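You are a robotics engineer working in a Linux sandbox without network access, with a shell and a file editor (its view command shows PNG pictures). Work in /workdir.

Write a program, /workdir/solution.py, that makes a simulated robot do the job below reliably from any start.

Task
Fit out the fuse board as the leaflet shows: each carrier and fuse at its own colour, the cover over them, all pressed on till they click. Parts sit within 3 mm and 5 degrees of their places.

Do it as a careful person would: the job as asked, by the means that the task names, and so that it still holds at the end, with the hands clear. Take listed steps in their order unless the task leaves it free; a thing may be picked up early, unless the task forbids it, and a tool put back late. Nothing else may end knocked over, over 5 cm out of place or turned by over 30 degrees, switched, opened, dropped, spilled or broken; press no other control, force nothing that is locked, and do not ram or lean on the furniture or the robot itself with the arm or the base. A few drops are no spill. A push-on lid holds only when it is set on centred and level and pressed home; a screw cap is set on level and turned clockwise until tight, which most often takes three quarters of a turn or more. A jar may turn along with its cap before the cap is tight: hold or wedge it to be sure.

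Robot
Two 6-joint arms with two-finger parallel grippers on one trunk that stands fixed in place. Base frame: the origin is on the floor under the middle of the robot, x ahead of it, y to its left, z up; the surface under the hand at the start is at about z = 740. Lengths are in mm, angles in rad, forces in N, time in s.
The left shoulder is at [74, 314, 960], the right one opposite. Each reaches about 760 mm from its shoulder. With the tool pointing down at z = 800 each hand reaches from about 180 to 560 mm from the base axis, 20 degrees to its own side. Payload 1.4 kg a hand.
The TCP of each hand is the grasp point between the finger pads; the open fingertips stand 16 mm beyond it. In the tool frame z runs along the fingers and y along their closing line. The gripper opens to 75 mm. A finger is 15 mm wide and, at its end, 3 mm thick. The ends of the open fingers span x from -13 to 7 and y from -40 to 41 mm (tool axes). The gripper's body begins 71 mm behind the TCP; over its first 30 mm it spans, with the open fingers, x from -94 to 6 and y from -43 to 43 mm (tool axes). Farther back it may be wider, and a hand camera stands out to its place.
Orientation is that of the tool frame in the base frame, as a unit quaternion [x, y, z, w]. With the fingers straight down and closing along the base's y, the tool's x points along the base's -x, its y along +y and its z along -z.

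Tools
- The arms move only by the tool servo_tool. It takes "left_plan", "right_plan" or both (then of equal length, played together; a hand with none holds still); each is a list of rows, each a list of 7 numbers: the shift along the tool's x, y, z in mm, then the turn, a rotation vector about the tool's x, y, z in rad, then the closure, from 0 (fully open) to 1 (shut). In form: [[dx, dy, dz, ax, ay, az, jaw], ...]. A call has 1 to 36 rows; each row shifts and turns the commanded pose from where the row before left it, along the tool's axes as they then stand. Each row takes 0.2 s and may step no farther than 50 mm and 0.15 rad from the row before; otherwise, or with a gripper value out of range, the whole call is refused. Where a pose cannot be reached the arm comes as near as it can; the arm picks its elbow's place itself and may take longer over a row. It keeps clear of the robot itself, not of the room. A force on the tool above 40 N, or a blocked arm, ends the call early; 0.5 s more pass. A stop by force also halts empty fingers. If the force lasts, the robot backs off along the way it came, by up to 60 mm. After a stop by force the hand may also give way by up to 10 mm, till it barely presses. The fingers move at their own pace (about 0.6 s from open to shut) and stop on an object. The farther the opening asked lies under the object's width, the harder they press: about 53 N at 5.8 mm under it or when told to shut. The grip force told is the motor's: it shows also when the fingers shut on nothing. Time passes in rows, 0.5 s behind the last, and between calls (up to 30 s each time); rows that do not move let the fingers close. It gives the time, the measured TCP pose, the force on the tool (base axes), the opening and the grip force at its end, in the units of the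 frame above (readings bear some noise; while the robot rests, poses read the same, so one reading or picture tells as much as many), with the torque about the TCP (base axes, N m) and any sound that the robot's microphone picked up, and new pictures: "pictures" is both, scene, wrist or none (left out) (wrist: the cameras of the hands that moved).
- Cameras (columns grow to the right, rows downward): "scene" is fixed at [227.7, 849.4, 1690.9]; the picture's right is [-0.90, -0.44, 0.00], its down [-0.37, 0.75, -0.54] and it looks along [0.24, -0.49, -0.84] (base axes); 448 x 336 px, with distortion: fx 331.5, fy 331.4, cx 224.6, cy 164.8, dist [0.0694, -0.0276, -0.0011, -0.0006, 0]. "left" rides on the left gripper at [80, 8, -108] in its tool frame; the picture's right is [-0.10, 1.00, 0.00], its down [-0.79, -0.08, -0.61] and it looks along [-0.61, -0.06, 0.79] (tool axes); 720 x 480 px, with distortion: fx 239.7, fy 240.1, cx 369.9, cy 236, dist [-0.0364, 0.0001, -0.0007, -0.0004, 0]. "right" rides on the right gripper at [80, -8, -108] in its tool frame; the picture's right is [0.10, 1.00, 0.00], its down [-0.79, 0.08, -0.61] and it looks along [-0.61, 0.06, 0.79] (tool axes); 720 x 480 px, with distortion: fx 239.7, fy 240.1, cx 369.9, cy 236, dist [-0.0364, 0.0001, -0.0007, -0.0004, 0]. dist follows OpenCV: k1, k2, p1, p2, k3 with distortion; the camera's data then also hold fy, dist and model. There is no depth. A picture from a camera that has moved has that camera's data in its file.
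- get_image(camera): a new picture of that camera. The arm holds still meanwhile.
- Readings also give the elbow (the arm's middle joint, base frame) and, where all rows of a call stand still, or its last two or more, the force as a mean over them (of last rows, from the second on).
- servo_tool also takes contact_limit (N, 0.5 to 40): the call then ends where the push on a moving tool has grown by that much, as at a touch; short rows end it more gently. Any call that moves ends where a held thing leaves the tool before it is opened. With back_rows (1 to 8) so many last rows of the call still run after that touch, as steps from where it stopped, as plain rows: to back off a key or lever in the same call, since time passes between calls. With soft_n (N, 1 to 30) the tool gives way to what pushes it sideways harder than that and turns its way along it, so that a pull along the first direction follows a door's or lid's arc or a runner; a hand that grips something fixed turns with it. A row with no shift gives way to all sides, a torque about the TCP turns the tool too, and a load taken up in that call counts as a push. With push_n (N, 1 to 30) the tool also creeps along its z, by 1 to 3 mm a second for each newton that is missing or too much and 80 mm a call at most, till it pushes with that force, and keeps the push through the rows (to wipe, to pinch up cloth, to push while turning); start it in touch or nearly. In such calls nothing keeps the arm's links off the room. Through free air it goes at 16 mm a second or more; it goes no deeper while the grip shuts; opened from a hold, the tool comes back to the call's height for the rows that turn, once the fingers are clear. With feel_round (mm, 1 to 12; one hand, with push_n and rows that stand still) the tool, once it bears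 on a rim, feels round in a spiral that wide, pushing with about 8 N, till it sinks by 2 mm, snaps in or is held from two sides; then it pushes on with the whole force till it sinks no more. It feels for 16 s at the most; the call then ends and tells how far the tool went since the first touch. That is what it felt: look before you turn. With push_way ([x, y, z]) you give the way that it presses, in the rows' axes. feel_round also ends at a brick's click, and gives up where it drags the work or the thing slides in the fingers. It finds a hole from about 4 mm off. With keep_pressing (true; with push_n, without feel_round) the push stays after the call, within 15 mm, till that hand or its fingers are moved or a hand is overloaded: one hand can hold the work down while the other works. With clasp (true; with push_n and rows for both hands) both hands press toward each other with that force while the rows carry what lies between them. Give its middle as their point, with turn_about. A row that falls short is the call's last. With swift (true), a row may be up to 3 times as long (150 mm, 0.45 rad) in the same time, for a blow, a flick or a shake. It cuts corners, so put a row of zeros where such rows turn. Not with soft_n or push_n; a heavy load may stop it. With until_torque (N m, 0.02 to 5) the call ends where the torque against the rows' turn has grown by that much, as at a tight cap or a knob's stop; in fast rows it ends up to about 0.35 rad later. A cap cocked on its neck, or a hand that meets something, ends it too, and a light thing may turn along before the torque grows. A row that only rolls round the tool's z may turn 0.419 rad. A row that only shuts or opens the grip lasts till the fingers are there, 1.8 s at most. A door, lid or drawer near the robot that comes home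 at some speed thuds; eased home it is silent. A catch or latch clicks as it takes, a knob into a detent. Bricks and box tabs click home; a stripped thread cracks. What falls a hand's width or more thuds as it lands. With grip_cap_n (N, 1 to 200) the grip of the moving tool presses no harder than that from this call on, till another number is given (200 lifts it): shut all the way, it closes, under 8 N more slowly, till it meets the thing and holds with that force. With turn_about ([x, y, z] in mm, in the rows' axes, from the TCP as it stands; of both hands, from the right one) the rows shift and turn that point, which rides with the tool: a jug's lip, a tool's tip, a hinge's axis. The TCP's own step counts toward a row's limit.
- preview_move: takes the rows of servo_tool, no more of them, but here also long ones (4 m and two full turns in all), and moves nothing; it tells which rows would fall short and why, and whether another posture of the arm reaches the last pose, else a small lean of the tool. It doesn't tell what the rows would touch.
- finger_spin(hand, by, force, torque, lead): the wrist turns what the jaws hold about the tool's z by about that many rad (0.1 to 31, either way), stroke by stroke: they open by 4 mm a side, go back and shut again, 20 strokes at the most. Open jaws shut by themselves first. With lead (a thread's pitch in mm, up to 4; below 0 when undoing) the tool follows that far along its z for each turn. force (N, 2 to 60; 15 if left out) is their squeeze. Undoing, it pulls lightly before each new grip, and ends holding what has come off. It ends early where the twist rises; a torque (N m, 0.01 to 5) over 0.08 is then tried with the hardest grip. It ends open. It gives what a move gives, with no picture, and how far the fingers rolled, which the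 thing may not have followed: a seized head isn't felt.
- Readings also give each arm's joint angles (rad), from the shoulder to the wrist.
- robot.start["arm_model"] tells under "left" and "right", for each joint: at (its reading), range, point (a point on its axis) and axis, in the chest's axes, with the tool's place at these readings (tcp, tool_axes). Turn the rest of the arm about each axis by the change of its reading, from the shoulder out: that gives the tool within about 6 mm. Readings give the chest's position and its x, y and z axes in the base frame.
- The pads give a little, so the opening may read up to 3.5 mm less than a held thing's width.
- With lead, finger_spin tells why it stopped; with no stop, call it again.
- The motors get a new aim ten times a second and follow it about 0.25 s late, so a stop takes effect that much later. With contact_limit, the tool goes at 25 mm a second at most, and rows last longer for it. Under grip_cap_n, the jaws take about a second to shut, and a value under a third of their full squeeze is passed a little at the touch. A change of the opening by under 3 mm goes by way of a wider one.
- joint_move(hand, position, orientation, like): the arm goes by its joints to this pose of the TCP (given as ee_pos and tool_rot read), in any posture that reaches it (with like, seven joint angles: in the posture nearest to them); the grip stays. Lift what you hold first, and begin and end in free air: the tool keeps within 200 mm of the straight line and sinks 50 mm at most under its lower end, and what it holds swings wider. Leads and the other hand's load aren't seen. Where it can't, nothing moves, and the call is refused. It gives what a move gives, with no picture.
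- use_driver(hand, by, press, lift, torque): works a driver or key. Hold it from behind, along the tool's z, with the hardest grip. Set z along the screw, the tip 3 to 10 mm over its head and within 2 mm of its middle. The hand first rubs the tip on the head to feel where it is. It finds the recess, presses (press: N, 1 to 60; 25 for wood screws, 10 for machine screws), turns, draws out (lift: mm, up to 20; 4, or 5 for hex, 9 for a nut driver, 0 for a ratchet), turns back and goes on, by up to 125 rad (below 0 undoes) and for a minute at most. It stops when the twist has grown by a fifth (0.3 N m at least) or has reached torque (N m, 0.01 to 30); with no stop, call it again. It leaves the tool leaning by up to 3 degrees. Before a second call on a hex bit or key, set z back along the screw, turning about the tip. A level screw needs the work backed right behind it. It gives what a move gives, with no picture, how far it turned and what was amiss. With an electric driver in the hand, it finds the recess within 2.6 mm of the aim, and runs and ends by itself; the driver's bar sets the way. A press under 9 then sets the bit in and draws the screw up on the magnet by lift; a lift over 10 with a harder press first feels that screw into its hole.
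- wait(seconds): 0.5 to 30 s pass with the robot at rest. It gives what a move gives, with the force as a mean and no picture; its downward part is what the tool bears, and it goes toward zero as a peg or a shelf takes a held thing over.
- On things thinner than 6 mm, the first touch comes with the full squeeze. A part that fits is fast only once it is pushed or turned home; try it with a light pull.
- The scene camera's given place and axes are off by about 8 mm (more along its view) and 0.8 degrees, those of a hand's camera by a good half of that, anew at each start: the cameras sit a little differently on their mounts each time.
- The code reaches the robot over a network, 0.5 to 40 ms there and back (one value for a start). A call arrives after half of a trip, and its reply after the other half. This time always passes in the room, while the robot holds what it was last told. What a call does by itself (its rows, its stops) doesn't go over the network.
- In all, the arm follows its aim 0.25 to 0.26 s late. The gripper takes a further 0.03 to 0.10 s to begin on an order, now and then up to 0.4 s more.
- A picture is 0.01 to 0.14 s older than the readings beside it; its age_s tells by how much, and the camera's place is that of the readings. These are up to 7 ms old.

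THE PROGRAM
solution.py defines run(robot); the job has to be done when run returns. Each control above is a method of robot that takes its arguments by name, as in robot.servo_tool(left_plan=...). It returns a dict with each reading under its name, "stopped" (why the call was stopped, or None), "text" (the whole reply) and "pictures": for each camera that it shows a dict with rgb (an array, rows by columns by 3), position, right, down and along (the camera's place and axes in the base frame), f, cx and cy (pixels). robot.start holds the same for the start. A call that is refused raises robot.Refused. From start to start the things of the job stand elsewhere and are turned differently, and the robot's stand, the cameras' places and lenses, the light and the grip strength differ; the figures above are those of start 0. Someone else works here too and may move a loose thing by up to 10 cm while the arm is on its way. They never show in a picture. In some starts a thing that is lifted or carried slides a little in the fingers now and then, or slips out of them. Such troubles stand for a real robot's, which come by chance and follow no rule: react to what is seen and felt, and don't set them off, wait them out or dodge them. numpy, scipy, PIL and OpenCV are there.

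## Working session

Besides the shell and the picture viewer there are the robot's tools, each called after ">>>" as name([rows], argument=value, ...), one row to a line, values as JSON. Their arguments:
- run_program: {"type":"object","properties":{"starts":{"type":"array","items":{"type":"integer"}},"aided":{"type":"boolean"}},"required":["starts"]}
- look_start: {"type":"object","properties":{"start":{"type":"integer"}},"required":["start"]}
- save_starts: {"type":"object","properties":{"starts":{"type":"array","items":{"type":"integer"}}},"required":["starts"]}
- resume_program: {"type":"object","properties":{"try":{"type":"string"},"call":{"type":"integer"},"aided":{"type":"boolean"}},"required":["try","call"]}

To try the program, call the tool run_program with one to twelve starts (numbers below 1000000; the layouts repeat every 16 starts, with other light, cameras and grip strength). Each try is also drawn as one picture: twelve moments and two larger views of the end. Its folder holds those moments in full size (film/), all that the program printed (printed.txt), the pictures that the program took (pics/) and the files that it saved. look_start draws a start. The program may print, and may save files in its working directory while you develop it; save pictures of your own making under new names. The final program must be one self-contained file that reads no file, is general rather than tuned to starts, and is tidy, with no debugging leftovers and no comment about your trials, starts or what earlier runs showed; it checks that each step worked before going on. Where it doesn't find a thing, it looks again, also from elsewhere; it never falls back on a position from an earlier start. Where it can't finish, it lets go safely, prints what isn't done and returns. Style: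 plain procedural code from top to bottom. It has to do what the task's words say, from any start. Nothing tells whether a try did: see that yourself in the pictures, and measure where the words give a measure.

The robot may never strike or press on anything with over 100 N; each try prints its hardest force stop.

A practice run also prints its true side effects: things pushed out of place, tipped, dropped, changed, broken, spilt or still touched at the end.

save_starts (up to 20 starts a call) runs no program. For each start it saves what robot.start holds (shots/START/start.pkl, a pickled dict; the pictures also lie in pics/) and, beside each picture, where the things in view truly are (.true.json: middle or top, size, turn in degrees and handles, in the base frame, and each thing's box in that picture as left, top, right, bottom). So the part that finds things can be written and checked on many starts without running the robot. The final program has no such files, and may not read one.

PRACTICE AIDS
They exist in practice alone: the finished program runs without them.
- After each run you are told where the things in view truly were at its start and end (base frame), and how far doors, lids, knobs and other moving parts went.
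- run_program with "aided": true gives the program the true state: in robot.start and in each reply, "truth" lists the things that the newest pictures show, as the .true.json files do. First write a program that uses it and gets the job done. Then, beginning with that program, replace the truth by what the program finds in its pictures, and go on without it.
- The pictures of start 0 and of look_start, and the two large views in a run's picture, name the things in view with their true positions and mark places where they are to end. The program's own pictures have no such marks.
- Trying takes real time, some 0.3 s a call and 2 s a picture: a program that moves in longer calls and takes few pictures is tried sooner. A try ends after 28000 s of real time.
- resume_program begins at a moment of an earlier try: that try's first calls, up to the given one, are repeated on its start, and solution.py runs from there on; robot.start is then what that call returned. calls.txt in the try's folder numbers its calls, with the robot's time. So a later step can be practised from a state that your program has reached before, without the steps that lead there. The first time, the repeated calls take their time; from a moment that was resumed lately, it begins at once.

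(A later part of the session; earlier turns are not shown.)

```bash
cd /workdir; cat p/05*.py p/06*.py 
```

```text
# ---------------------------------------------------------------- pictures

# Outline of the finger on the +y side as the hand camera sees it, with y counted from its pad.
FINGER_OUTLINE = np.array([(-58, 0.8, -60), (-42, 0.7, -35), (-19.3, 0.5, 0), (-5.3, 0.5, 16), (5.4, 0.5, 16), (5.4, 2, 16),
                           (7.2, 6.8, -13), (7.6, 24, -54), (7.6, 24, -64)])
PALM_OUTLINE = np.array([(9, -62, -62), (9, 62, -62), (-10, 42, -125), (-10, -42, -125)])


def new_view(arm, picture):
    """A hand camera's picture with the state of the arm and the camera's calibrated pose."""
    if arm.mount is None:
        turn = Rotation.from_matrix(np.c_[picture["right"], picture["down"], picture["along"]]).as_rotvec()
        arm.mount = inverse(forward(arm.q)) @ pose(picture["position"] - arm.shoulder, turn)
    return SimpleNamespace(rgb=picture["rgb"] * arm.balance, focal=np.array([picture["f"], picture["fy"]]),
                           centre=np.array([picture["cx"], picture["cy"]]), lens=np.array(picture["dist"], float),
                           arm=arm, q=arm.q, gap=arm.gap, camera=tool_at(arm, arm.q) @ arm.mount, clear=None)


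def project(view, points):
    """Pixels of points; those outside the lens's field land far off the picture."""
    local = (np.asarray(points, float) - view.camera[:3, 3]) @ view.camera[:3, :3]
    depth = np.maximum(local[..., 2], length(local[..., :2]) / 2.8 + 1e-6)
    x, y = local[..., 0] / depth, local[..., 1] / depth
    k1, k2, p1, p2, k3 = view.lens
    r = x * x + y * y
    gain = 1 + r * (k1 + r * (k2 + r * k3))
    return view.centre + view.focal * np.stack([x * gain + 2 * p1 * x * y + p2 * (r + 2 * x * x),
                                                y * gain + 2 * p2 * x * y + p1 * (r + 2 * y * y)], -1)


def rays(view, pixels):
    ideal = (np.reshape(pixels, (-1, 1, 2)) - view.centre) / view.focal
    flat = cv2.undistortPointsIter(ideal, np.eye(3), view.lens, None, None, (3, 20, 1e-6))[:, 0]
    return unit(np.c_[flat, np.ones(len(flat))] @ view.camera[:3, :3].T)


def on_level(view, pixels, height):
    """Where the rays of these pixels come down to a height."""
    eye, ways = view.camera[:3, 3], rays(view, pixels)
    return eye + ways * ((height - eye[2]) / np.minimum(ways[:, 2:], -1e-3))


def sample(image, pixels):
    """Values of an image between its pixels; zero outside it."""
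    flat = np.float32(pixels).reshape(-1, 2)
    rows = np.resize(flat, (len(flat) // 256 + 1, 256, 2))
    values = cv2.remap(np.asarray(image, np.float32), rows, None, cv2.INTER_LINEAR)
    return values.reshape((-1,) + image.shape[2:])[:len(flat)].reshape(np.shape(pixels)[:-1] + image.shape[2:])


def finger_outlines(gap):
    return [(FINGER_OUTLINE + Y * gap / 2) * [1, side, 1] for side in (-1, 1)]


def clear_mask(view):
    """The pixels that show neither the gripper nor the picture's rim."""
    if view.clear is None:
        view.clear = np.zeros(view.rgb.shape[:2], np.uint8)
        view.clear[4:-4, 4:-4] = 1
        for outline in finger_outlines(view.gap) + [PALM_OUTLINE]:
            pixels = [np.int32(np.round(project(view, apply(view.camera @ inverse(view.arm.mount), outline))))]
            cv2.polylines(cv2.fillPoly(view.clear, pixels, 0), pixels, True, 0, 5)
    return view.clear


def in_sight(view, points, boxes=()):
    return (sample(clear_mask(view), project(view, points)) > 0.99) & ~behind(points, view.camera[:3, 3], boxes)


def along_lines(starts, ends, spacing, margin):
    """Points along straight edges, a margin short of their ends, and the edges' directions."""
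    points, ways = [], []
    for start, end in zip(np.asarray(starts, float), np.asarray(ends, float)):
        span, way = length(end - start), unit(end - start)
        steps = np.linspace(margin, span - margin, int(span / spacing) + 2)
        points.append(start + steps[:, None] * way)
        ways.append(np.tile(way, (len(steps), 1)))
    return np.vstack(points), np.vstack(ways)


def any_edge(profiles):
    return length(np.gradient(profiles, axis=1))


def find_edges(view, points, ways, reach, strength):
    """Search across projected edges: the normals, the offset of the best edge and its strength."""
    pixels = project(view, points)
    normals = unit(project(view, points + ways) - pixels)[:, ::-1] * [1, -1]
    steps = np.arange(-reach - 1, reach + 1.01, 0.5)
    profiles = sample(view.rgb, pixels[:, None] + steps[:, None] * normals[:, None])
    response = strength(cv2.GaussianBlur(profiles, (5, 1), 1.0))
    best = (response * (1 - 0.5 * (steps / reach) ** 2))[:, 2:-2].argmax(1) + 2
    before, peak, after = (response[np.arange(len(best)), best + i] for i in (-1, 0, 1))
    fine = 0.5 * (before - after) / np.minimum(before - 2 * peak + after, -1e-6)
    return normals, steps[best] + 0.5 * np.clip(fine, -1, 1), peak * (abs(fine) < 1)


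def doubt(shift, turn):
    """Covariance of a pose from its spread along and about its own axes."""
    return np.diag(np.r_[np.ones(3) * shift, np.ones(3) * turn] ** 2)


def fit_edges(view, prior, spread, outline, reaches, strength=any_edge, faintest=3.0, bleed=0.01):
    """Fit a pose, from a prior and its covariance, so that the outline lies on the picture's edges.

    outline(T) gives edge points and their directions in the thing's frame; the whole outline may
    seem wider or narrower by about bleed pixels. The result holds the pose, its covariance, and the
    number and share of the points that lie on an edge.
    """
    T, stiffness = prior, np.linalg.inv(block_diag(spread, bleed ** 2))
    for reach in reaches:
        local, ways = outline(T)
        if len(local) < 6:
            return SimpleNamespace(pose=prior, spread=spread, hits=0, share=0.0)
        points = apply(T, local)
        normals, offsets, peaks = find_edges(view, points, ways @ T[:3, :3].T, reach, strength)
        moved = project(view, points[:, None] + T[:3, :3].T * 0.01) - project(view, points)[:, None]
        slopes = (moved * normals[:, None]).sum(2) * 100
        rates = np.c_[slopes, np.cross(local, slopes), np.ones(len(local))]
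        step, away = np.zeros(7), np.r_[as_vector(inverse(prior) @ T), 0]
        for scale in np.array([1, 0.6, 0.4, 0.25, 0.2, 0.2]) * reach:
            weights = (peaks > faintest) / (1 + ((offsets - rates @ step) / scale) ** 2) / (1.3 + scale ** 2)
            information = (rates.T * weights) @ rates + stiffness
            step = np.linalg.solve(information, (rates.T * weights) @ offsets - stiffness @ away)
        T = T @ pose(step[:3], step[3:6])
    hits = ((peaks > faintest) & (abs(offsets - rates @ step) < np.maximum(0.7, 0.65 * length(slopes)))).sum()
    return SimpleNamespace(pose=T, spread=np.linalg.inv(information)[:6, :6], hits=hits, share=hits / len(local))


def calibrate_camera(arm, views):
    """Find how the camera sits on the hand from the open, dark fingers, and make the table look grey."""
    shadow = SimpleNamespace(**vars(views[0]))
    brightest = np.max([view.rgb.max(2) / np.median(view.rgb.max(2)) for view in views], 0)
    shadow.rgb, shadow.camera = np.dstack([np.minimum(brightest, 1.05) * 200] * 3), arm.mount
    left, right = finger_outlines(shadow.gap)
    edges = along_lines([*left[2:], *right[1:-1]], [*left[1:-1], *right[2:]], 5, 0.5)
    fit = fit_edges(shadow, np.eye(4), doubt(5, 0.006), lambda T: edges, (40, 25, 12, 6, 3, 2),
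                    lambda profiles: np.gradient(profiles[..., 0], axis=1))
    arm.mount = arm.finger_mount = inverse(fit.pose) @ arm.mount if fit.share > 0.4 else arm.mount
    table, shown = grid((300, 620), (-300, 700), 0, 20).reshape(-1, 3), []
    for view in views:
        view.camera = tool_at(arm, view.q) @ arm.mount
        shown.extend(sample(view.rgb, project(view, table))[in_sight(view, table)])
    arm.balance = np.float32(TABLE_GREY / np.percentile(shown, 60, axis=0))
    for view in views:
        view.rgb *= arm.balance


# ---------------------------------------------------------------- colours

TABLE_GREY = 170.0
# Hue and its tolerance in degrees, and the least saturation, once the table has been made grey.
TINTS = {"green": (130, 35, 0.3), "yellow": (52, 10, 0.42), "red": (358, 13, 0.45), "blue": (222, 20, 0.44),
         "brown": (24, 12, 0.43), "brass": (36, 11, 0.5), "wood": (20, 22, 0.12)}


def has_tint(rgb, colour, shade=False, glare=False):
    """Which pixels have a colour. In the shade it may be much darker and off in hue, under glare paler."""
    hue, tolerance, least = TINTS[colour]
    h, s, v = cv2.split(cv2.cvtColor(rgb / TABLE_GREY, cv2.COLOR_RGB2HSV))
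    rich = (s > least) & (s * v > least / (9 if shade else 4)) | glare & (s * v > 0.3) & (v > 1)
    return rich & (abs((h - hue + 180) % 360 - 180) < tolerance + shade * np.interp(s, (0.6, 0.75), (0, 12)))


def patches(view, colour):
    """Middles and areas of the patches of one colour."""
    mask = cv2.morphologyEx(has_tint(view.rgb, colour) * clear_mask(view), cv2.MORPH_CLOSE, np.ones((5, 5)))
    _, _, stats, middles = cv2.connectedComponentsWithStats(mask)
    big = 1 + np.flatnonzero(stats[1:, cv2.CC_STAT_AREA] >= 6)
    return middles[big], stats[big, cv2.CC_STAT_AREA]

# ---------------------------------------------------------------- the board

# The board's frame lies on the table under the middle of the four blocks, x from green to blue.
BLOCK_X = np.array([-81.0, -27.0, 27.0, 81.0])
BLOCK_TOP, PLATE_TOP, LABEL_Y = 36.7, 18.7, -58.25
MARKS = np.array([(x, 0, BLOCK_TOP) for x in BLOCK_X] + [(x, LABEL_Y, PLATE_TOP) for x in BLOCK_X])
SQUARE = np.array([(-1, -1, 0), (1, -1, 0), (1, 1, 0), (-1, 1, 0)])


def rectangle(middle, half_x, half_y, spacing, facing=None):
    """Point, direction and both face normals along the rim of a solid's top or bottom face, or of a print."""
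    corners = middle + SQUARE * [half_x, half_y, 0]
    return [(point, way, *((Z, -Z) if facing is None else (facing, np.cross(way, Z))))
            for point, way in zip(*along_lines(corners, np.roll(corners, -1, 0), spacing, 3))]


BOARD_EDGES = np.vstack([rectangle(mark, 17.1, 38.1, 8, Z) for mark in MARKS[:4]]
                        + [rectangle((x, 0, PLATE_TOP), 16.9, 37.9, 8, -Z) for x in BLOCK_X]
                        + [[(corner * [16.9, 37.9, 0] + (x, 0, z), Z, corner * X, corner * Y)
                            for x in BLOCK_X for z in (23, 27, 31) for corner in SQUARE]]
                        + [rectangle(mark, 12.8, 6.8, 8) for mark in MARKS[:4]]
                        + [rectangle(mark, 23.15, 10.65, 8) for mark in MARKS[4:]]
                        + [rectangle((0, -9.5, PLATE_TOP), 124.3, 65, 10, Z), rectangle((0, -9.5, 1.2), 124.3, 65, 20, -Z)])


def board_boxes(T):
    return ([box(T, (x - 18, -39, 0), (x + 18, 39, BLOCK_TOP - 0.2)) for x in BLOCK_X]
            + [box(T, (-125, -75, 0), (125, 56, PLATE_TOP - 0.2))])


def fit_board(view, T, spread, reaches, boxes=()):
    """Edge fit of what the boxes do not hide of the board."""
    def outline(T):
        points, ways, *normals = BOARD_EDGES.swapaxes(0, 1)
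        faces_seen = (((inverse(T) @ view.camera)[:3, 3] - points) * normals).sum(2) > 0
        just_outside = apply(T, points + sum(normals) * [1.4, 1.4, 0])
        keep = (faces_seen.sum(0) == 1) & in_sight(view, just_outside, [*board_boxes(T), *boxes])
        return points[keep], ways[keep]

    return fit_edges(view, T, spread, outline, reaches, faintest=4.0)


def colours_agree(view, T, boxes):
    """Whether most of the board's stripes and labels show their colours where they should."""
    marks = apply(T, MARKS + [0, 0, 0.3] + np.outer(np.arange(8) // 4, [0, -8.5, 0]))
    right = [has_tint(sample(view.rgb, project(view, marks[i]) + CORNERS[None, ::2, :2]), COLOURS[i % 4]).any()
             for i in np.flatnonzero(in_sight(view, marks, [*board_boxes(T), *boxes]))]
    return 2 * sum(right) >= len(right)


def search_board(view, boxes=()):
    """Find the board anywhere in a picture by its rows of coloured stripes and labels."""
    middles = [patches(view, colour)[0] for colour in COLOURS]
    guesses = {}
    for first, second in itertools.combinations(range(8), 2):
        if first // 4 != second // 4 or not (len(middles[first % 4]) and len(middles[second % 4])):
            continue
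        for a, b in itertools.product(*(on_level(view, middles[i % 4], MARKS[i, 2]) for i in (first, second))):
            scale = length(b - a) / length(MARKS[second] - MARKS[first])
            if 0.65 < scale < 1.5:
                T = pose(a, Z * np.arctan2(*(b - a)[1::-1]))
                expected = project(view, apply(T, (MARKS - MARKS[first]) * scale))
                pairs = tuple((i, j) for i in range(8) for j, miss in enumerate(length(middles[i % 4] - expected[i]))
                              if miss < 0.3 * length(expected[1] - expected[2]))
                guesses[pairs] = T @ pose(-MARKS[first])
    fits = []
    for pairs in sorted(guesses, key=lambda pairs: -len(dict(pairs)))[:12]:
        if len(dict(pairs)) < 3 or any(fit.share > 0.8 for fit in fits):
            break
        marks, pixels = MARKS[[i for i, _ in pairs]], [middles[i % 4][j] for i, j in pairs]

        def shifted(x):
            return view.camera @ pose(x[:3] * 60, x[3:] * 0.08) @ inverse(view.camera) @ guesses[pairs]

        x = least_squares(lambda x: np.r_[(project(view, apply(shifted(x), marks)) - pixels).ravel(), x],
                          np.zeros(6), loss="soft_l1", max_nfev=25).x
        fit = fit_board(view, shifted(x), doubt(25, 0.1), (6, 4, 3, 2, 2), boxes)
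        upright = fit.pose[2, 2] > 0.97 and abs(fit.pose[2, 3]) < 80
        if upright and fit.hits > 45 and fit.share > 0.66 and colours_agree(view, fit.pose, boxes):
            fits.append(fit)
    return max(fits, key=lambda fit: fit.hits, default=None)


def calibrate(world, views):
    """Fit both arms' base poses and joint zeros, and the board's pose, to sightings of the board."""
    spread = np.array([10, 4, 7, 0.006, 0.01, 0.008, 0.012, 0.02, 0.06, 0.03, 0.06, 0.003, 0.003, 0.003])
    sightings = []
    for arm in world.arms:
        own = [view for view in views if view.arm is arm]
        weights = []
        for view in own:
            T = inverse(view.board)
            lever = np.block([[T[:3, :3], np.cross(T[:3, 3], T[:3, :3].T).T], [np.zeros((3, 3)), T[:3, :3]]])
            play = lever * [0.7, 0.7, 0.7, 0.003, 0.003, 0.003]
            weights.append(np.linalg.inv(np.linalg.cholesky(view.spread + play @ play.T)))
        sightings.append((np.reshape([view.q for view in own], (-1, 6)),
                          np.reshape([view.board for view in own], (-1, 4, 4)), np.reshape(weights, (-1, 6, 6))))

    def misses(x):
        world.board = pose([*x[:2] * 10, 0], Z * x[2] / 30)
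        result = [x[3:]]
        for arm, errors, (q, seen, weights) in zip(world.arms, x[3:].reshape(2, -1) * spread, sightings):
            arm.base = pose(arm.shoulder - TABLE_HEIGHT * Z + errors[:3], errors[3:6] - 0.018 * Y)
            arm.zero, arm.mount = np.r_[0, errors[6:11]], pose(turn=errors[11:]) @ arm.finger_mount
            miss = as_vector(inverse(tool_at(arm, q) @ arm.mount @ seen) @ world.board) if len(q) else q
            result.append(np.einsum("nij,nj->ni", weights, miss).ravel())
        return np.concatenate(result)

    nearest = min(views, key=lambda view: length(view.board[:3, 3]))
    T = nearest.camera @ nearest.board
    x = np.r_[T[:2, 3] / 10, np.arctan2(T[1, 0], T[0, 0]) * 30, np.zeros(2 * len(spread))]
    for loss in ("soft_l1", "cauchy"):
        x = least_squares(misses, x, loss=loss, f_scale=3, max_nfev=30).x
    misses(x)
    world.misses = misses(x)  #D
```

```bash
cd /workdir; cat p/07*.py p/08*.py
```

```text
# ---------------------------------------------------------------- the parts

def new_part(kind, colour, body, metal=(), rests=(), seat=(0, 0, 0)):
    """A part's frame lies in the middle of its body, x along it and z up as it is to be seated.

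    metal lists the corners of boxes that stand out from the body. Each rest is a way the part can
    lie on a level surface: its turn about x and about y, and the height of its middle.
    """
    hull = ConvexHull(body)
    bare_ends = (kind == "fuse") & (abs(hull.equations[:, 0]) > 0.9)
    return SimpleNamespace(kind=kind, colour=colour, name=kind if kind == "cover" else f"{colour} {kind}",
                           hull=hull, painted=~bare_ends, half=body.max(0), rests=rests,
                           metal=[box(np.eye(4), *np.sort(corners, 0)) for corners in metal],
                           seat=pose(seat, Z * np.pi / 2 * (kind != "cover")), pose=None, tumbled=False, seated=False)


def rings(*profile):
    angles = np.arange(20) * np.pi / 10
    return np.array([(radius * np.cos(a), radius * np.sin(a), height) for radius, height in profile for a in angles])


def new_carrier(index):
    rounding = unit(CORNERS[1:] + 1) * 2.5
    body = (CORNERS[:, None] * ([31.5, 10.5, 4.5] + rounding)).reshape(-1, 3)
    pin = 16 + 3 * index
    one_end = np.array([[(17, -8, 7), (23, 8, 12)], [(17, 7.5, 10), (23, 10.3, 20)], [(17, -10.3, 10), (23, -7.5, 20)],
                        [(26.7, -5, 7), (28.5, 5, 17)], [(pin - 2, -2, -21), (pin + 2, 2, -7)]])
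    rests = [(0, 0, 21), (np.pi / 2, 0, 13), (0.87, 0, 14), (np.pi, 0, 20), (0, 0, 7)]
    return new_part("carrier", COLOURS[index], body, [*one_end, *one_end * [-1, 1, 1]], rests,
                    (BLOCK_X[index], 0, BLOCK_TOP + 7))


def new_fuse(index):
    caps = [[(14.7 * side, -6.3, -6.3), (25.5 * side, 6.3, 6.3)] for side in (-1, 1)]
    return new_part("fuse", COLOURS[index], rings((6.5, -14.7), (6.5, 14.7))[:, ::-1], caps, [(0, 0, 7), (0, 0, 3)],
                    (BLOCK_X[index], 0, 64))


def new_cover():
    return new_part("cover", "brown", CORNERS * [102, 42, 30], [[(-12, -12, 30), (12, 12, 56)]], [(0, 0, 30)],
                    (0, 0, PLATE_TOP + 30))


KNOB = new_part("knob", "brown", rings((11.5, 30), (14, 42), (14, 53), (11, 56)))


def mark(part):
    """The middle of what is coloured on a part, in its frame."""
    return 44.0 * Z * (part.kind == "cover")


def part_boxes(part, T):
    return [(T, part.half)] + [(T @ middle, half) for middle, half in part.metal]


def part_outline(part, eye):
    """Points and directions round what the eye, given in the part's frame, sees of its body."""
    hull = part.hull
    seen = part.painted & (hull.equations @ np.r_[eye, 1] > 0)
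    face, corner = np.nonzero(seen[:, None] & ~seen[hull.neighbors])
    if not len(face):
        return np.zeros((2, 0, 3))
    start, end, inner = (hull.points[hull.simplices[face, (corner + i) % 3]] for i in (1, 2, 0))
    ways = unit(end - start) * np.sign((np.cross(end - start, inner - start) * (eye - start)).sum(1))[:, None]
    reached = np.r_[0, np.cumsum(length(end - start))]
    steps = np.linspace(0, reached[-1], 50 + int(reached[-1] / 6), endpoint=False)
    share, edge = np.modf(np.interp(steps, reached, range(len(reached))))
    edge = edge.astype(int)
    return start[edge] + share[:, None] * (end - start)[edge], ways[edge]


def fit_part(view, part, T, spread, reach):
    """Edge fit of a part that is at most so many mm from T."""
    def outline(T):
        eye = (inverse(T) @ view.camera)[:3, 3]
        points, ways = part_outline(part, eye)
        keep = in_sight(view, apply(T, points))
        if part.kind != "fuse":
            keep &= ~behind(points, eye, [(middle, half + 0.8) for middle, half in part.metal])
        return points[keep], ways[keep]

    def paint_begins(profiles):
        hue = np.cos(np.radians(TINTS[part.colour][0] - np.array([0, 120, 240])))
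        richness = 100 * (profiles @ hue) / (profiles.mean(2) + 20)
        painted = np.pad(has_tint(profiles, part.colour, shade=True), ((0, 0), (5, 5)), "edge")
        change = np.gradient(richness, axis=1) + 30 * any_edge(np.log(profiles + 30))
        return change * cv2.blur(0.3 + (painted[:, 10:] & ~painted[:, :-10]), (5, 1))

    def faint_edge(profiles):
        change = np.gradient(profiles, axis=1)
        change = cv2.blur(change / np.sqrt(1 + length(change) / 2)[..., None], (1, 7))
        greening = cv2.blur(change @ [-1.0, 1.5, -0.5], (3, 1))
        return length(change) + 3 * greening * (part.kind == "cover")

    if part.kind == "cover":
        knob = fit_part(view, KNOB, T, spread, reach)
        if knob.share > 0.4:
            T, spread = knob.pose, knob.spread + doubt(0.7, 0)
    pixels = reach * view.focal[0] / length(T[:3, 3] - view.camera[:3, 3])
    reaches = np.round(np.geomspace(max(pixels, 3), 3, 4))
    if part.kind in ("cover", "holder"):
        return fit_edges(view, T, spread, outline, reaches, faint_edge, faintest=0.8, bleed=0.3)
    return fit_edges(view, T, spread, outline, reaches, paint_begins, bleed=1.0)


def likeness(view, part, poses):
    """For poses at about one place: how well the part's paint and brass overlap those in the picture."""
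    middle = apply(poses, part.hull.points).mean((0, 1))
    zoom = length(middle - view.camera[:3, 3]) / view.focal[0]
    corner = project(view, middle) - 60 / zoom
    window = corner + grid((0, 120), (0, 120), 0, 1)[..., :2] / zoom
    rgb, clear = sample(view.rgb, window), sample(clear_mask(view), window) > 0.99
    paint = has_tint(rgb, part.colour, glare=True)
    brass = (has_tint(rgb, "brass") | has_tint(rgb, "yellow", glare=True) & ~has_tint(rgb, "yellow")) & (part.kind == "carrier")
    paint, brass = (cv2.dilate(np.uint8(mask), cv2.getStructuringElement(1, (3, 3))) > 0 for mask in (paint, brass))
    solids = [part.hull.points] + [apply(middle, CORNERS * half) for middle, half in part.metal]
    centres = np.array([solid.mean(0) for solid in solids])
    roots = np.clip(centres, -part.half, part.half)
    corners = [np.int32((project(view, apply(poses, solid)) - corner) * zoom * 8) for solid in solids]
    scores = []
    for i, eye in enumerate((inverse(poses) @ view.camera)[:, :3, 3]):
        drawn = np.zeros((120, 120), np.uint8)
        for j in np.argsort(((centres - roots) * (eye - roots)).sum(1)):
            cv2.fillConvexPoly(drawn, cv2.convexHull(corners[j][i]), 2 * (part.kind == "carrier") if j else 1, 8, 3)
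        near = cv2.dilate(drawn, np.ones((15, 15), np.uint8)) > 0
        agreed = (drawn == 1) & paint | (drawn == 2) & brass
        scores.append((agreed & clear).sum() / (30 + (((drawn > 0) | near & (paint | brass)) & clear).sum()))
    return np.array(scores)


def rest_guesses(part, pixel, view, solids):
    """Poses in which a part seen at a pixel lies level on the table or on a solid, with how odd each would be."""
    around = (on_level(view, pixel, 25 + mark(part)[2]) + 15 * CORNERS) * [1, 1, 0] + 5 * Z
    grounds = set(np.max([(T[2, 3] + half[2]) * (distance(around, [(T, half)]) < 0)
                          for T, half in solids if half[2] < 20], 0))
    for ground, (roll, pitch, height) in itertools.product(grounds, part.rests):
        if ground + height < part.rests[1 if part.kind == "carrier" else 0][2]:
            continue
        middle = on_level(view, pixel, ground + height + mark(part)[2])[0] - mark(part)
        headings = np.arange(0, np.pi * (2 if roll % np.pi or pitch else 1), np.pi / 20)
        poses = pose(middle, np.outer(headings, Z)) @ pose(turn=(roll, pitch, 0))
        if part.kind != "cover":
            poses = [best_shifted(view, part, poses[likeness(view, part, poses).argmax()])]
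        for T in poses:
            yield T, 0.06 * sum([bool(roll or pitch), roll > 2, ground > 0 and height > part.half[2]])


def tumbled_guesses(part, pixel, views, solids):
    """The likeliest poses, of any slant, in which a part seen at a pixel of the last view leans on something."""
    rolls = (0, 0.4, 0.85, 1.25, 1.6, 2.1, 2.6, np.pi) if part.kind == "carrier" else (0,)
    angles = list(itertools.product(np.arange(24) * np.pi / 12, np.arange(-3, 4) * 0.33, rolls))
    turns = Rotation.from_euler("ZYX", angles).as_rotvec()
    core = np.outer(np.linspace(-0.8, 0.8, 5), part.half * X)
    corners = np.vstack([apply(T, CORNERS * half) for T, half in part_boxes(part, np.eye(4))])
    for height in range(10, 75, 9):
        poses = pose(on_level(views[-1], pixel, height), turns)
        sunk, floating = (room(poses, np.c_[points, np.zeros(len(points))], solids) for points in (core, corners))
        poses = poses[(sunk > 0) & (floating < 3)]
        if len(poses):
            poses = poses[np.argsort(likeness(views[-1], part, poses) + 0.03 * poses[:, 2, 2])[-10:]]
            scores = [sum(likeness(view, part, best_shifted(view, part, T)[None])[0] for view in views) for T in poses]
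            for T in poses[np.argsort(scores)[-3:]]:
                yield T, 0.09 - 0.03 * T[2, 2]


def best_shifted(view, part, T):
    poses = pose(grid((-6, 7), (-6, 7), 0, 3).reshape(-1, 3)) @ T
    return poses[likeness(view, part, poses).argmax()]


def weigh_guess(part, T, oddness, views, solids, tumbled=False):
    """Fit a guessed pose to the views, the last one last, and score how well they bear it out."""
    axes = np.kron(np.eye(2), T[:3, :3])
    spread = doubt((6, 6, 1.5), 0.15) if tumbled else doubt((6, 6, 1), (0.01, 0.01, 0.2))
    fit, scores = SimpleNamespace(pose=T, spread=axes.T @ spread @ axes), []
    for view in [views[-1], *views]:
        blur = doubt(0.3 + 0.004 * length(T[:3, 3] - view.camera[:3, 3]), 0.004)
        if part.kind == "cover":
            fit = fit_part(view, part, fit.pose.copy(), fit.spread + blur, 8)
            scores.append(likeness(view, KNOB, fit.pose[None])[0] ** 0.5 * fit.share)
        else:
            fit = fit_part(view, part, best_shifted(view, part, fit.pose), fit.spread + blur, 4)
            scores.append(likeness(view, part, fit.pose[None])[0] ** 0.7 * fit.share ** 0.3)
    fit.score = np.mean(scores[1:]) - oddness - 0.01 * abs(fit.pose[2, 3] - T[2, 3])
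    fit.pose[:3, 3] = on_level(views[-1], project(views[-1], fit.pose[:3, 3]), T[2, 3])[0]
    fit.tumbled = tumbled
    fit.score -= 0.2 * (distance(apply(fit.pose, CORNERS * part.half / 2), solids).min() < -1)
    return fit


# ---------------------------------------------------------------- what else stands on the table

TABLE = grid((130, 950), (-520, 920), 0, 4)
LEAFLET_LEAN = 0.47
PLATFORM = box(np.eye(4), (-200, -390, -100), (170, 390, 110))      # what the arms are mounted on


def fixtures(world):
    board = [] if world.board is None else board_boxes(world.board)
    return [PLATFORM] + board + world.leaflet + [(holder.pose, holder.half) for holder in world.holders]


def obstacles(world, *ignored):
    """Boxes for all that is known to stand on the table."""
    ignored = [*ignored, *(arm.load for arm in world.arms)]
    return fixtures(world) + [piece for part in world.parts if part.pose is not None
                              and not any(part is other for other in ignored) for piece in part_boxes(part, part.pose)]


def nearest_views(views, place):
    """The views that cover a place, the nearest last."""
    return sorted([view for view in views if in_sight(view, place[None])[0]],
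                  key=lambda view: -length(view.camera[:3, 3] - place))


def track(view, part, reach, scope=0):
    """Refine the pose of a resting thing, from starts within scope. Gives the share of its outline that is seen."""
    axes = np.kron(np.eye(2), part.pose[:3, :3])
    sight = unit(view.camera[:3, 3] - part.pose[:3, 3])
    grazing = 1 / (sight[2] ** 2 + 0.05)
    spread = axes.T @ doubt((reach / 2, reach / 2, 0.12 * grazing), (0.003, 0.003, reach / 100 / grazing ** 0.7)) @ axes
    starts = pose(grid((-scope, scope + 1), (-scope, scope + 1), 0, 7).reshape(-1, 3)) @ part.pose
    fit = max((fit_part(view, part, start, spread, reach) for start in starts),
              key=lambda fit: fit.share - 0.005 * length(fit.pose[:3, 3] - part.pose[:3, 3]))
    if part.kind in ("carrier", "fuse"):
        # A small part's size in the picture tells less about its distance than the height at which it rests.
        weights = sight * [1, 1, 25]
        fit.pose[:3, 3] -= sight * ((fit.pose - part.pose)[:3, 3] @ weights) / (sight @ weights)
    dbg('   track %.2f'%fit.share,as_vector(inverse(part.pose)@fit.pose)*DEG) if part.kind!='holder' else 0  #D
    if fit.share > 0.33:
        part.pose = fit.pose
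    return fit.share


def mean_over(views, images, points):
    """The mean of what the images, one for each view, show at these points; near views count most."""
    total = sum(sample(np.dstack([image * clear_mask(view), clear_mask(view)]), project(view, points))
                * (500 / length(points - view.camera[:3, 3])[..., None]) ** 4 for view, image in zip(views, images))
    return total[..., 0] / (total[..., 1] + 0.03)


def longest_run(flags):
    """The stretch of a row of shares in which they are most often above a half."""
    sums = np.r_[0, np.cumsum(flags - 0.5)]
    return slice(*np.unravel_index(np.triu(sums - sums[:, None]).argmax(), (len(sums),) * 2))


def find_table(views):
    """A tall box over the table top, which is grey from its front edge on."""
    greys = [(view.rgb.min(2) > 0.85 * view.rgb.max(2)) & (view.rgb.min(2) > 0.5 * TABLE_GREY) for view in views]
    bare = mean_over(views, greys, TABLE)
    front = longest_run(bare[abs(TABLE[:, 0, 1] - 400) < 300].mean(0)).start
    corners = TABLE[longest_run(bare[:, front:front + 30].mean(1)), front:]
    return box(np.eye(4), corners[0, 0] - 500 * Z, corners[-1, -1] + 500 * Z)


def find_holder(views, coloured, wooden, half):
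    """The oblong of this size that best covers a colourful stretch of the table, and how well it does."""
    matches = []
    for heading in np.radians(np.arange(0, 180, 3)):
        beyond = (abs(apply(pose(turn=-Z * heading), grid((-136, 137), (-136, 137), 0, 4))) - half)[..., :2]
        inner, ring = np.clip(0.5 - beyond.max(2) / 4, 0, 1), np.clip(2 - abs(beyond.max(2) - 8) / 4, 0, 1)
        inside, ends, sides = (cv2.filter2D(np.float32(image), -1, area / area.sum(), borderType=1) for image, area in
                               ((coloured, inner), (wooden, ring * beyond.argmin(2)), (wooden, ring * beyond.argmax(2))))
        match = inside - 0.5 * ends - 0.4 * sides
        matches.append((match.max(), heading, *TABLE.reshape(-1, 3)[match.argmax(), :2]))
    match, heading, x, y = max(matches)
    holders = [new_part("holder", "wood", CORNERS * half) for _ in range(5)]
    for holder, shift in zip(holders, (0, -15, 15, -30, 30)):
        holder.pose, holder.match = pose((x, y, half[2]), Z * heading) @ pose(X * shift), match
        holder.share = sum(track(view, holder, 10) for view in nearest_views(views, holder.pose[:3, 3])[-3:]) / 3
        holder.pose = levelled(holder.pose, half[2])
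    return max(holders, key=lambda holder: holder.share)


def find_holders(world, views):
    """The two wooden holders, which are more colourful than the table and differ only in size."""
    richness = [1 - view.rgb.min(2) / (view.rgb.max(2) + 1) for view in views]
    coloured, wooden = (mean_over(views, [np.interp(image, (0.12, 0.24, 0.42, 0.5), (0, 1, 1, vivid)) for image in richness],
                                  TABLE + 12 * Z) * (distance(TABLE, [world.table]) < -8) for vivid in (0.8, 0))
    world.holders, sizes = [], [(100, 37.5, 7), (115, 42.5, 11)]
    coloured[distance(TABLE, fixtures(world)) < 12] = 0
    first = find_holder(views, coloured, wooden, sizes[0])
    there = distance(TABLE, [(first.pose, first.half)]) < 40
    pairs = [[find_holder(views, coloured * area, wooden, half) for area, half in zip(areas, sizes)]
             for areas in ((there, ~there), (~there, there))]
    find_holders.pairs = pairs  #D
    best = max(pairs, key=lambda pair: pair[0].share + pair[1].share)
    world.holders = [holder for holder in best if holder.match > 0.45]


def find_leaflet(arms, views):
    """A box for the leaning leaflet: the sheet on which both hands' cameras see the same print."""
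    cells = np.array([grid((480, 1080), (-300, 780), z, 6) for z in range(40, 260, 8)])
    agreement = 1
    for arm in arms:
        own = [view for view in views if view.arm is arm]
        greys = [view.rgb.min(2) for view in own]
        details = [cv2.GaussianBlur(grey, (0, 0), 1.5) - cv2.GaussianBlur(grey, (0, 0), 6) for grey in greys]
        agreement = agreement * mean_over(own, np.clip(details, -25, 25), cells)
    matches = []
    for heading in np.radians(np.arange(-39, 40, 3)):
        T = pose((0, 240, 0), Z * heading)
        feet = apply(T, grid((450, 1000), (-700, 700), 0, 6))
        sheet = sum(sample(layer, (feet + T[:3, 0] * z * np.tan(LEAFLET_LEAN) - cells[0, 0, 0])[..., :2] / 6)
                    for layer, z in zip(agreement, cells[:, 0, 0, 2]))
        match = cv2.GaussianBlur(cv2.blur(sheet, (1, 70)), (1, 31), 5)
        matches.append((match.max(), heading, *feet.reshape(-1, 3)[match.argmax()]))
    _, heading, *foot = max(matches)
    T = pose(foot, Z * heading)
    return [box(T @ pose(turn=Y * LEAFLET_LEAN), (-3, -230, 0), (60, 230, 300)), box(T, (70, -230, 0), (200, 230, 140))]


def search_part(world, part, views):
    """Look for a part all over the table. Its pose is None if the views do not show it."""
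    marks = apply(world.board, MARKS[[i for i in range(8) if COLOURS[i % 4] == part.colour]])
    others = [piece for other in world.parts if other is not part and other.kind != "cover"
              and other.pose is not None for piece in part_boxes(other, other.pose)]
    decoys = [(T, half + 4) for T, half in others + world.leaflet] + [(pose(place), np.array([21, 21, 4])) for place in marks]
    least, most = {"carrier": (300, 4000), "fuse": (60, 900), "cover": (300, 1400)}[part.kind]
    height, places, fits = part.rests[0][2] + mark(part)[2] + 4, [], []
    for view in views:
        pixels, areas = patches(view, part.colour)
        for pixel, area in zip(pixels, areas):
            place = on_level(view, pixel, height)[0]
            way = (place - view.camera[:3, 3]) @ view.camera[:3, :3]
            if (least < area * way[2] ** 3 / length(way) / view.focal.prod() < most
                    and distance(place, [world.table]) < 0
                    and not behind(on_level(view, pixel, height - 25), view.camera[:3, 3], decoys)[0]):
                places.append((length(way) - area / 100, place, view, pixel))
    tried, solids = [], fixtures(world)
    for _, place, view, pixel in sorted(places, key=lambda entry: entry[0]):
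        if len(tried) < 8 and all(length(place - other) > 25 for other in tried):
            tried.append(place)
            eye = view.camera[:3, 3]
            pair = [other for other in nearest_views(views, place) if length(other.camera[:3, 3] - eye) > 40][-1:] + [view]
            fits += [(weigh_guess(part, *guess, pair, solids), pixel, pair)
                     for guess in rest_guesses(part, pixel, view, solids)]
    part.pose = None
    if fits:
        best, pixel, pair = max(fits, key=lambda entry: entry[0].score)
        search_part.level = best.score  #D
        if best.score < 0.65 and part.kind != "cover":
            leaning = max([best] + [weigh_guess(part, *guess, pair, solids, tumbled=True) for guess in
                                    tumbled_guesses(part, pixel, pair, solids + others)], key=lambda fit: fit.score)
            if length((abs(leaning.pose[2]) - abs(best.pose[2])) / [0.25, 0.25, 0.25, 7]) > 1:
                best = leaning
        search_part.fits = [best]+[f[0] for f in fits]  #D
        part.pose, part.tumbled = best.pose if best.score > 0.33 else None, best.tumbled
```

```bash
cd /workdir; cat p/09*.py p/10*.py
```

```text
# ---------------------------------------------------------------- planning

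# Balls (x, y, z, radius) round the hand's camera, its bracket, the motor, the wrist and the finger rails.
HAND = np.array([(86, 0, -116, 23), (55, 0, -117, 12), (25, 0, -117, 12), (-44, 0, -105, 40), (-44, 0, -160, 55),
                 (-92, 0, -54, 4), *((x, y, -76, 16) for x in (-6, -32, -57, -83) for y in (-33, -11, 11, 33))], float)
PAD = np.array([0.0, 0.0, 10.0])        # the point between the fingers at which parts are held
HALF_TURNS = pose(turn=[(0, 0, 0), (0, 0, np.pi)])
LIFT = 50.0
RELAY_COST = 2.0


def finger_balls(gap):
    """Points all over the fingers."""
    z = np.array([16, 11, 6, 0, -8, -18, -30, -41, -52, -63])
    backs = np.interp(-z, (-16, 0, 52), (-5.3, -21, -95))
    thicknesses = np.interp(-z, -FINGER_OUTLINE[5:, 2], FINGER_OUTLINE[5:, 1] + 1.5)
    return np.array([(x, side * (gap / 2 + y), height, 0) for height, back, thickness in zip(z, backs, thicknesses)
                     for x in np.linspace(back, 5.5, 3 - int(back / 25)) for y in (0, thickness) for side in (-1, 1)])


def part_balls(part, T):
    """Points all over the underside of a part."""
    low = min(middle[2, 3] - half[2] for middle, half in part_boxes(part, np.eye(4)))
    points = [(x * part.half[0], y * part.half[1], low) for x in np.linspace(-1, 1, 9) for y in (-1, 0, 1)]
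    return np.c_[apply(T, np.multiply(points, [1.8 if part.kind == "fuse" else 1, 1, 1])), np.zeros(len(points))]


def room(poses, balls, boxes):
    """How near the balls come to the table or to a box at each pose."""
    middles = apply(poses, balls[:, :3])
    return (np.minimum(distance(middles, boxes), middles[..., 2]) - balls[:, 3]).min(-1)


def opening_for(width):
    return min(width + 18, 75)


def holds_for(part):
    """The ways to hold a part: tool poses in its frame, its widths between the pads, and how awkward they are."""
    if part.kind == "cover":
        ways = [(heading, (0, 0, 44), 28, 0) for heading in np.arange(12) * np.pi / 12]
    elif part.kind == "fuse":
        ground = -7 if part.pose[2, 3] < 10 else -3
        ways = [(0, (0, 0, ground), 13.5, 0), (0, (-4, 0, ground), 13.5, 0.1), (np.pi / 2, (0, 0, ground), 51, 1)]
    else:
        ways = [(0, (x, 0, 3.3), 26, (x / 15) ** 2) for x in (0, -10, 10, -24, 24)] + [(np.pi / 2, (0, 0, 2.5), 68, 0.8)]
    holds = []
    for heading, place, width, cost in ways:
        for lean in np.radians(range(-180, 180, 6) if width == 68 else range(-66, 67, 6)):
            on_tiptoe = (6 * np.cos(lean) + 5.4 * abs(np.sin(lean))) * (part.kind == "fuse")
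            holds.append((pose(place + Z * on_tiptoe, Z * heading) @ pose(turn=Y * (np.pi - lean)) @ pose(-PAD), width, cost))
    return [np.array(column) for column in zip(*holds)]


def strain(arm, poses, boxes, widths=None):
    """How near each tool pose is to the arm's limits or to a collision; infinite where it cannot be taken."""
    q = joints_for(arm, poses)
    ease = np.minimum(slack(q), slack(joints_for(arm, backed(poses, LIFT))) + 0.02)
    stretch = np.interp(q[..., 2] - STRETCHED, (-0.5, 0, 0.08, 0.25), (8, 3, 0.5, 0))
    free, chosen = np.zeros(ease.shape), (ease > 0) & (abs(poses[..., 2, 1]) < 0.75) & (poses[..., 2, 2] < 0)
    free[chosen] = room(poses[chosen], HAND, boxes)
    for width in () if widths is None else np.unique(widths):
        chosen = (free > 0) & (widths == width)
        free[chosen] *= room(poses[chosen], finger_balls(opening_for(width)), boxes) > -1
    return np.where(free > 0, stretch + 0.08 / (abs(ease) + 0.04) + 5 / (abs(free) + 3) + 1 + poses[..., 2, 2], np.inf)


def blindness(arm, poses):
    """The cost of tool poses at which the camera sees the fingertips from low down."""
    return np.interp(poses[..., 2, :3] @ unit(arm.mount[:3, 3] - PAD), (0, 0.6), (1, 0))


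def pick_variants(part):
    """Turns of the part that leave it as it is or that the closing fingers undo, with their costs."""
    turns = [(0, 0, 0), (0.2, 0, 0), (-0.2, 0, 0)]
    if part.kind == "carrier" and (part.pose[2, 3] < 25 or part.pose[2, 2] < 0.98):
        turns = list(itertools.product((0, -0.2, 0.2, -0.4, 0.4), [0], (0, -0.25, 0.25, -0.5, 0.5)))
    elif part.kind != "fuse":
        turns = turns[:1]
    return (pose(turn=turns)[:, None] @ HALF_TURNS).reshape(-1, 4, 4), np.repeat(8 * length(np.array(turns)), 2)


def seat_variants(part):
    """The equally good poses of a seated part in the board's frame, with their costs."""
    rolls = np.radians(np.arange(-40, 41, 8)) if part.kind == "fuse" else np.zeros(1)
    return (part.seat @ pose(turn=np.outer(rolls, X))[:, None] @ HALF_TURNS).reshape(-1, 4, 4), np.repeat(1.5 * abs(rolls), 2)


def free_spots(world, part, rests):
    """Poses of a part on bare table, in pairs that look alike, with costs for being near the edge or other things."""
    places = pose(grid((230, 600), (-160, 620), 0, 35).reshape(-1, 1, 3), np.outer(np.arange(6) * np.pi / 6, Z))
    outline = apply(raised(places, 10 + part.rests[0][2]), part_balls(part, np.eye(4))[:, :3])
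    margin = np.minimum(distance(outline, obstacles(world, part)), -0.6 * distance(outline, [world.table])).min(-1)
    ways = np.vstack([pose(Z * height, X * roll) @ HALF_TURNS for roll, _, height in rests])
    return (places[margin > 12, None] @ ways).reshape(-1, 4, 4), np.repeat(15 / margin[margin > 12], len(ways))


def plan_step(world, part):
    """The first grasp and its goal on the easiest way to the seat, by way of up to three stops on the table."""
    holds, widths, awkwardness = holds_for(part)
    variants, variant_costs = pick_variants(part)
    seats, seat_costs = seat_variants(part)
    first, last = part.pose @ variants[:, None] @ holds, world.board @ seats[:, None] @ holds
    picks = np.array([strain(arm, first, obstacles(world), widths) + 3 * blindness(arm, first) + variant_costs[:, None]
                      + awkwardness for arm in world.arms])
    ends = np.array([1.5 * strain(arm, last, obstacles(world, part), widths) + 6 * blindness(arm, last) + seat_costs[:, None]
                     + awkwardness + np.interp(length((last - arm.base)[..., :2, 3]), (520, 720), (0, 8))
                     for arm in world.arms])
    picks[:, 2:, widths == 68] = ends[..., widths == 51] = np.inf
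    totals = picks.min(1, keepdims=True) + ends
    if totals.min() > RELAY_COST + 1.5 or part.tumbled:
        rests = part.rests[:1] + [(-np.pi / 2, 0, 13), (np.pi / 2, 0, 13)] * bool(part.kind == "carrier" and part.pose[2, 2] < 0.8)
        spots, spot_costs = free_spots(world, part, rests)
        bulks = fixtures(world) + [(other.pose, other.half + 14) for other in world.parts
                                   if other is not part and other.pose is not None]
        stops = np.array([strain(arm, spots[:, None] @ holds, bulks) for arm in world.arms])
        again, onward = stops + 3 * blindness(world.arms[0], spots[:, None] @ holds) + awkwardness, ends
        for _ in range(3):
            rest = (again + onward.min(1, keepdims=True)).min((0, 2)).reshape(-1, 2).min(1).repeat(2)
            onward = np.concatenate([ends, stops + (rest + spot_costs + RELAY_COST)[:, None]], 1)
        totals = picks.min(1, keepdims=True) + onward
        totals[:, :len(seats) * part.tumbled] = np.inf
    if totals.min() == np.inf:
        return plan_pinch(world, part)
    side, goal, hold = np.unravel_index(totals.argmin(), totals.shape)
    return SimpleNamespace(arm=world.arms[side], hold=holds[hold], width=widths[hold],
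                           cost=totals.min(),  #D
                           variant=variants[picks[side, :, hold].argmin()],
                           seat=seats[goal] if goal < len(seats) else None,
                           spot=spots[goal - len(seats)] if goal >= len(seats) else None, square=True)


def pointing(arm, places, leans, rolls):
    """Tool poses at places, with the fingers leant away from the shoulder and rolled."""
    outward = places - arm.base[:3, 3]
    return (pose(places, np.multiply.outer(np.arctan2(outward[..., 1], outward[..., 0]), Z))
            @ pose(turn=np.outer(np.pi - leans, Y)) @ pose(turn=np.outer(rolls, Z)))


def plan_pinch(world, part):
    """A pinch of any slant across a part that offers no square grasp, by which to bring it to a better place."""
    arm = min(world.arms, key=lambda arm: length(part.pose[:3, 3] - arm.base[:3, 3]))
    width, end = {"carrier": (29, 26), "fuse": (13.5, 19), "cover": (28, 0)}[part.kind]
    choices = np.array(list(itertools.product((0, -end, end), (0, 3, 6, 9), np.arange(-0.4, 1.4, 0.08),
                                              np.arange(-1.9, 2, 0.19))))
    places = apply(part.pose, mark(part) + np.outer(choices[:, 0], X)) + np.outer(choices[:, 1], Z)
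    poses = pointing(arm, places, *choices[:, 2:].T) @ pose(-PAD)
    holds = inverse(part.pose) @ poses
    costs = (strain(arm, poses, obstacles(world), np.full(len(poses), width)) + abs(choices) @ [0.03, 0.15, 0.5, 0]
             + 8 * holds[:, 0, 1] ** 2 * bool(end))
    if costs.min() == np.inf:
        raise Trouble("no grasp is within reach")
    return SimpleNamespace(arm=arm, hold=holds[costs.argmin()], width=width, variant=np.eye(4), seat=None, spot=None,
                           cost=costs.min(), choice=choices[costs.argmin()],  #D
                           square=False)


# ---------------------------------------------------------------- getting about and looking

TUCKED = np.array([0, -0.45, 1.75, 1.3, 0, 0])      # drawn in, with the camera overlooking the table
PARKING = {"left": 0.7, "right": -0.3}
OUTLOOKS = {"left": (0.9, 0.3, -0.2, -0.7), "right": (-0.1, 0.4, 0.9)}


def tucked(swing):
    return np.r_[swing, TUCKED[1:]]


def eased_path(arm, stops):
    """Joint values, a row each, through these stops, with a gentle start and end."""
    spans = np.maximum(abs(np.diff(stops, axis=0)).max(1) / 0.11,
                       length(np.diff(tool_at(arm, stops)[:, :3, 3], axis=0)) / 35)
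    reached = np.r_[0, np.cumsum(spans + 1e-6)]
    steps = (1 - np.cos(np.linspace(0, np.pi, int(1.5 * reached[-1]) + 4)[1:])) / 2 * reached[-1]
    return np.stack([np.interp(steps, reached, joint) for joint in stops.T], 1)


def travel(world, arm, goal, gap=None):
    """Go to these joints, drawing the arm in on the way as far as it takes to clear everything."""
    for other in world.arms:
        if other is not arm and not other.parked:
            park(world, other)
    arm.parked = False
    balls = np.vstack([HAND, finger_balls(max(arm.gap, gap or 0))] + ([part_balls(arm.load, arm.grip)] if arm.load else []))
    for share in (0, 0.05, 0.1, 0.2, 0.35, 0.6, 1):
        path = eased_path(arm, np.array([arm.q, *(q + share * (tucked(q[0]) - q) for q in (arm.q, goal)), goal]))
        free = room(tool_at(arm, path), balls, obstacles(world))
        if free.min() > min(20, free[0] - 2, free[-1] - 2):
            break
    if not follow(arm, path, gap=gap):
        raise Trouble("it slipped out of the fingers" if arm.load and not holding(arm) else "the arm was stopped on its way")


def park(world, arm):
    if not arm.parked:
        arm.parked = True
        travel(world, arm, tucked(PARKING[arm.name]))
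        arm.parked = True


def look(arm):
    """A view from the hand camera, once the arm has come to rest."""
    for _ in range(5):
        before = arm.q
        play(arm, [arm.aim], picture=True)
        if abs(arm.q - before).max() < 0.0015:
            break
    return new_view(arm, arm.reply["pictures"][arm.name])


def look_at(world, arm, place, away, roll, lean=0.0):
    """A view with the fingers pointing at a place, as nearly as may be from so far away, so rolled and leant."""
    choices = np.array(list(itertools.product(away + np.arange(0, 400, 20), roll * np.array([1, 0.7, 0.4, 0]),
                                              np.arange(0, 1.25, 0.1))))
    poses = pointing(arm, place, choices[:, 2], choices[:, 1]) @ pose(np.outer(choices[:, 0], -Z))
    q = joints_for(arm, poses)
    usable = (slack(q) > 0.03) & (q[:, 2] > 0.7) & (room(poses, np.r_[HAND, finger_balls(75)[::7]], obstacles(world)) > 30)
    costs = np.where(usable, abs(choices - [away, roll, lean]) @ [0.01, 1.5, 0.7], np.inf)
    goal = q[costs.argmin()] if usable.any() else tucked(np.arctan2(*(place - arm.base[:3, 3])[1::-1]))
    travel(world, arm, goal, 75)
    return look(arm)


def look_around(world, offset=0.0):
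    """Views of the whole table from both hands."""
    views = []
    for arm in world.arms:
        for swing in OUTLOOKS[arm.name]:
            travel(world, arm, tucked(swing) + offset * np.array([0.5, 1, -0.5, 0, 0, 1]), 75)
            views.append(look(arm))
    return views


def board_sightings(views):
    """The views that show the board, each with the board's pose as its camera has it."""
    for view in views:
        fit = search_board(view)
        if fit:
            view.board, view.spread = inverse(view.camera) @ fit.pose, fit.spread
            yield view


def get_bearings(world):
    """Calibrate the cameras and the arms, and find the table and all that is on it."""
    for arm in world.arms:
        follow(arm, eased_path(arm, np.array([arm.q, tucked(arm.q[0]), tucked(PARKING[arm.name])])), gap=75)
        arm.parked = True
    views = look_around(world)
    for arm in world.arms:
        calibrate_camera(arm, [view for view in views if view.arm is arm])
    sightings = list(board_sightings(views)) or list(board_sightings(look_around(world, 0.25)))
    if not sightings:
        raise Trouble("the board is not to be seen")
    for arm in [*world.arms[::-1], None]:
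        calibrate(world, sightings)
        for view in views:
            view.camera = tool_at(view.arm, view.q) @ view.arm.mount
        world.table, world.leaflet = find_table(views), find_leaflet(world.arms, views)
        if arm:
            sightings += board_sightings([look_at(world, arm, world.board[:3, 3] + 30 * Z, *stance)
                                          for stance in ((170, 0, 0.6), (130, -1.2, 0.2), (120, 0, 0), (130, 1.2, 0.2))])
    find_things(world, views)


def find_things(world, views):
    """Find the holders and all parts that are not yet seated."""
    find_holders(world, views)
    loose = [part for part in world.parts if not part.seated]
    for part in loose:
        part.pose = None
    for part in loose:
        search_part(world, part, views)


def move_board(world, T):
    """Note where the board stands now, with all that is seated on it."""
    if length(as_vector(inverse(world.board) @ levelled(T, 0)) * [1, 1, 1, 100, 100, 100]) > 6:
        world.board = levelled(T, 0)
    for part in world.parts:
        if part.seated:
            part.pose = world.board @ part.seat


def survey(world):
    """Look over the whole table afresh, from other places than last time."""
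    world.surveys += 1
    views = look_around(world, 0.12 * (world.surveys % 3))
    fits = [search_board(view, seated_boxes(world)) for view in views]
    if any(fits):
        move_board(world, max(filter(None, fits), key=lambda fit: fit.hits).pose)
    find_things(world, views)


def seated_boxes(world):
    return [piece for part in world.parts if part.seated and part.kind != "cover" for piece in part_boxes(part, part.pose)]


def inspect(world, part):
    """Find a part's pose from two close views."""
    if part.pose is None:
        raise Trouble("it is not to be seen")
    place = apply(part.pose, [mark(part)])[0]
    arm = min(world.arms, key=lambda arm: length(place - arm.base[:3, 3]) + 100 * arm.parked)
    rolls = sorted((-0.8, 0.8), key=lambda roll: abs(roll - arm.q[5]))
    search_part(world, part, [look_at(world, arm, place, 100, roll) for roll in rolls])
    if part.pose is None:
        raise Trouble("it is no longer where it was")
```

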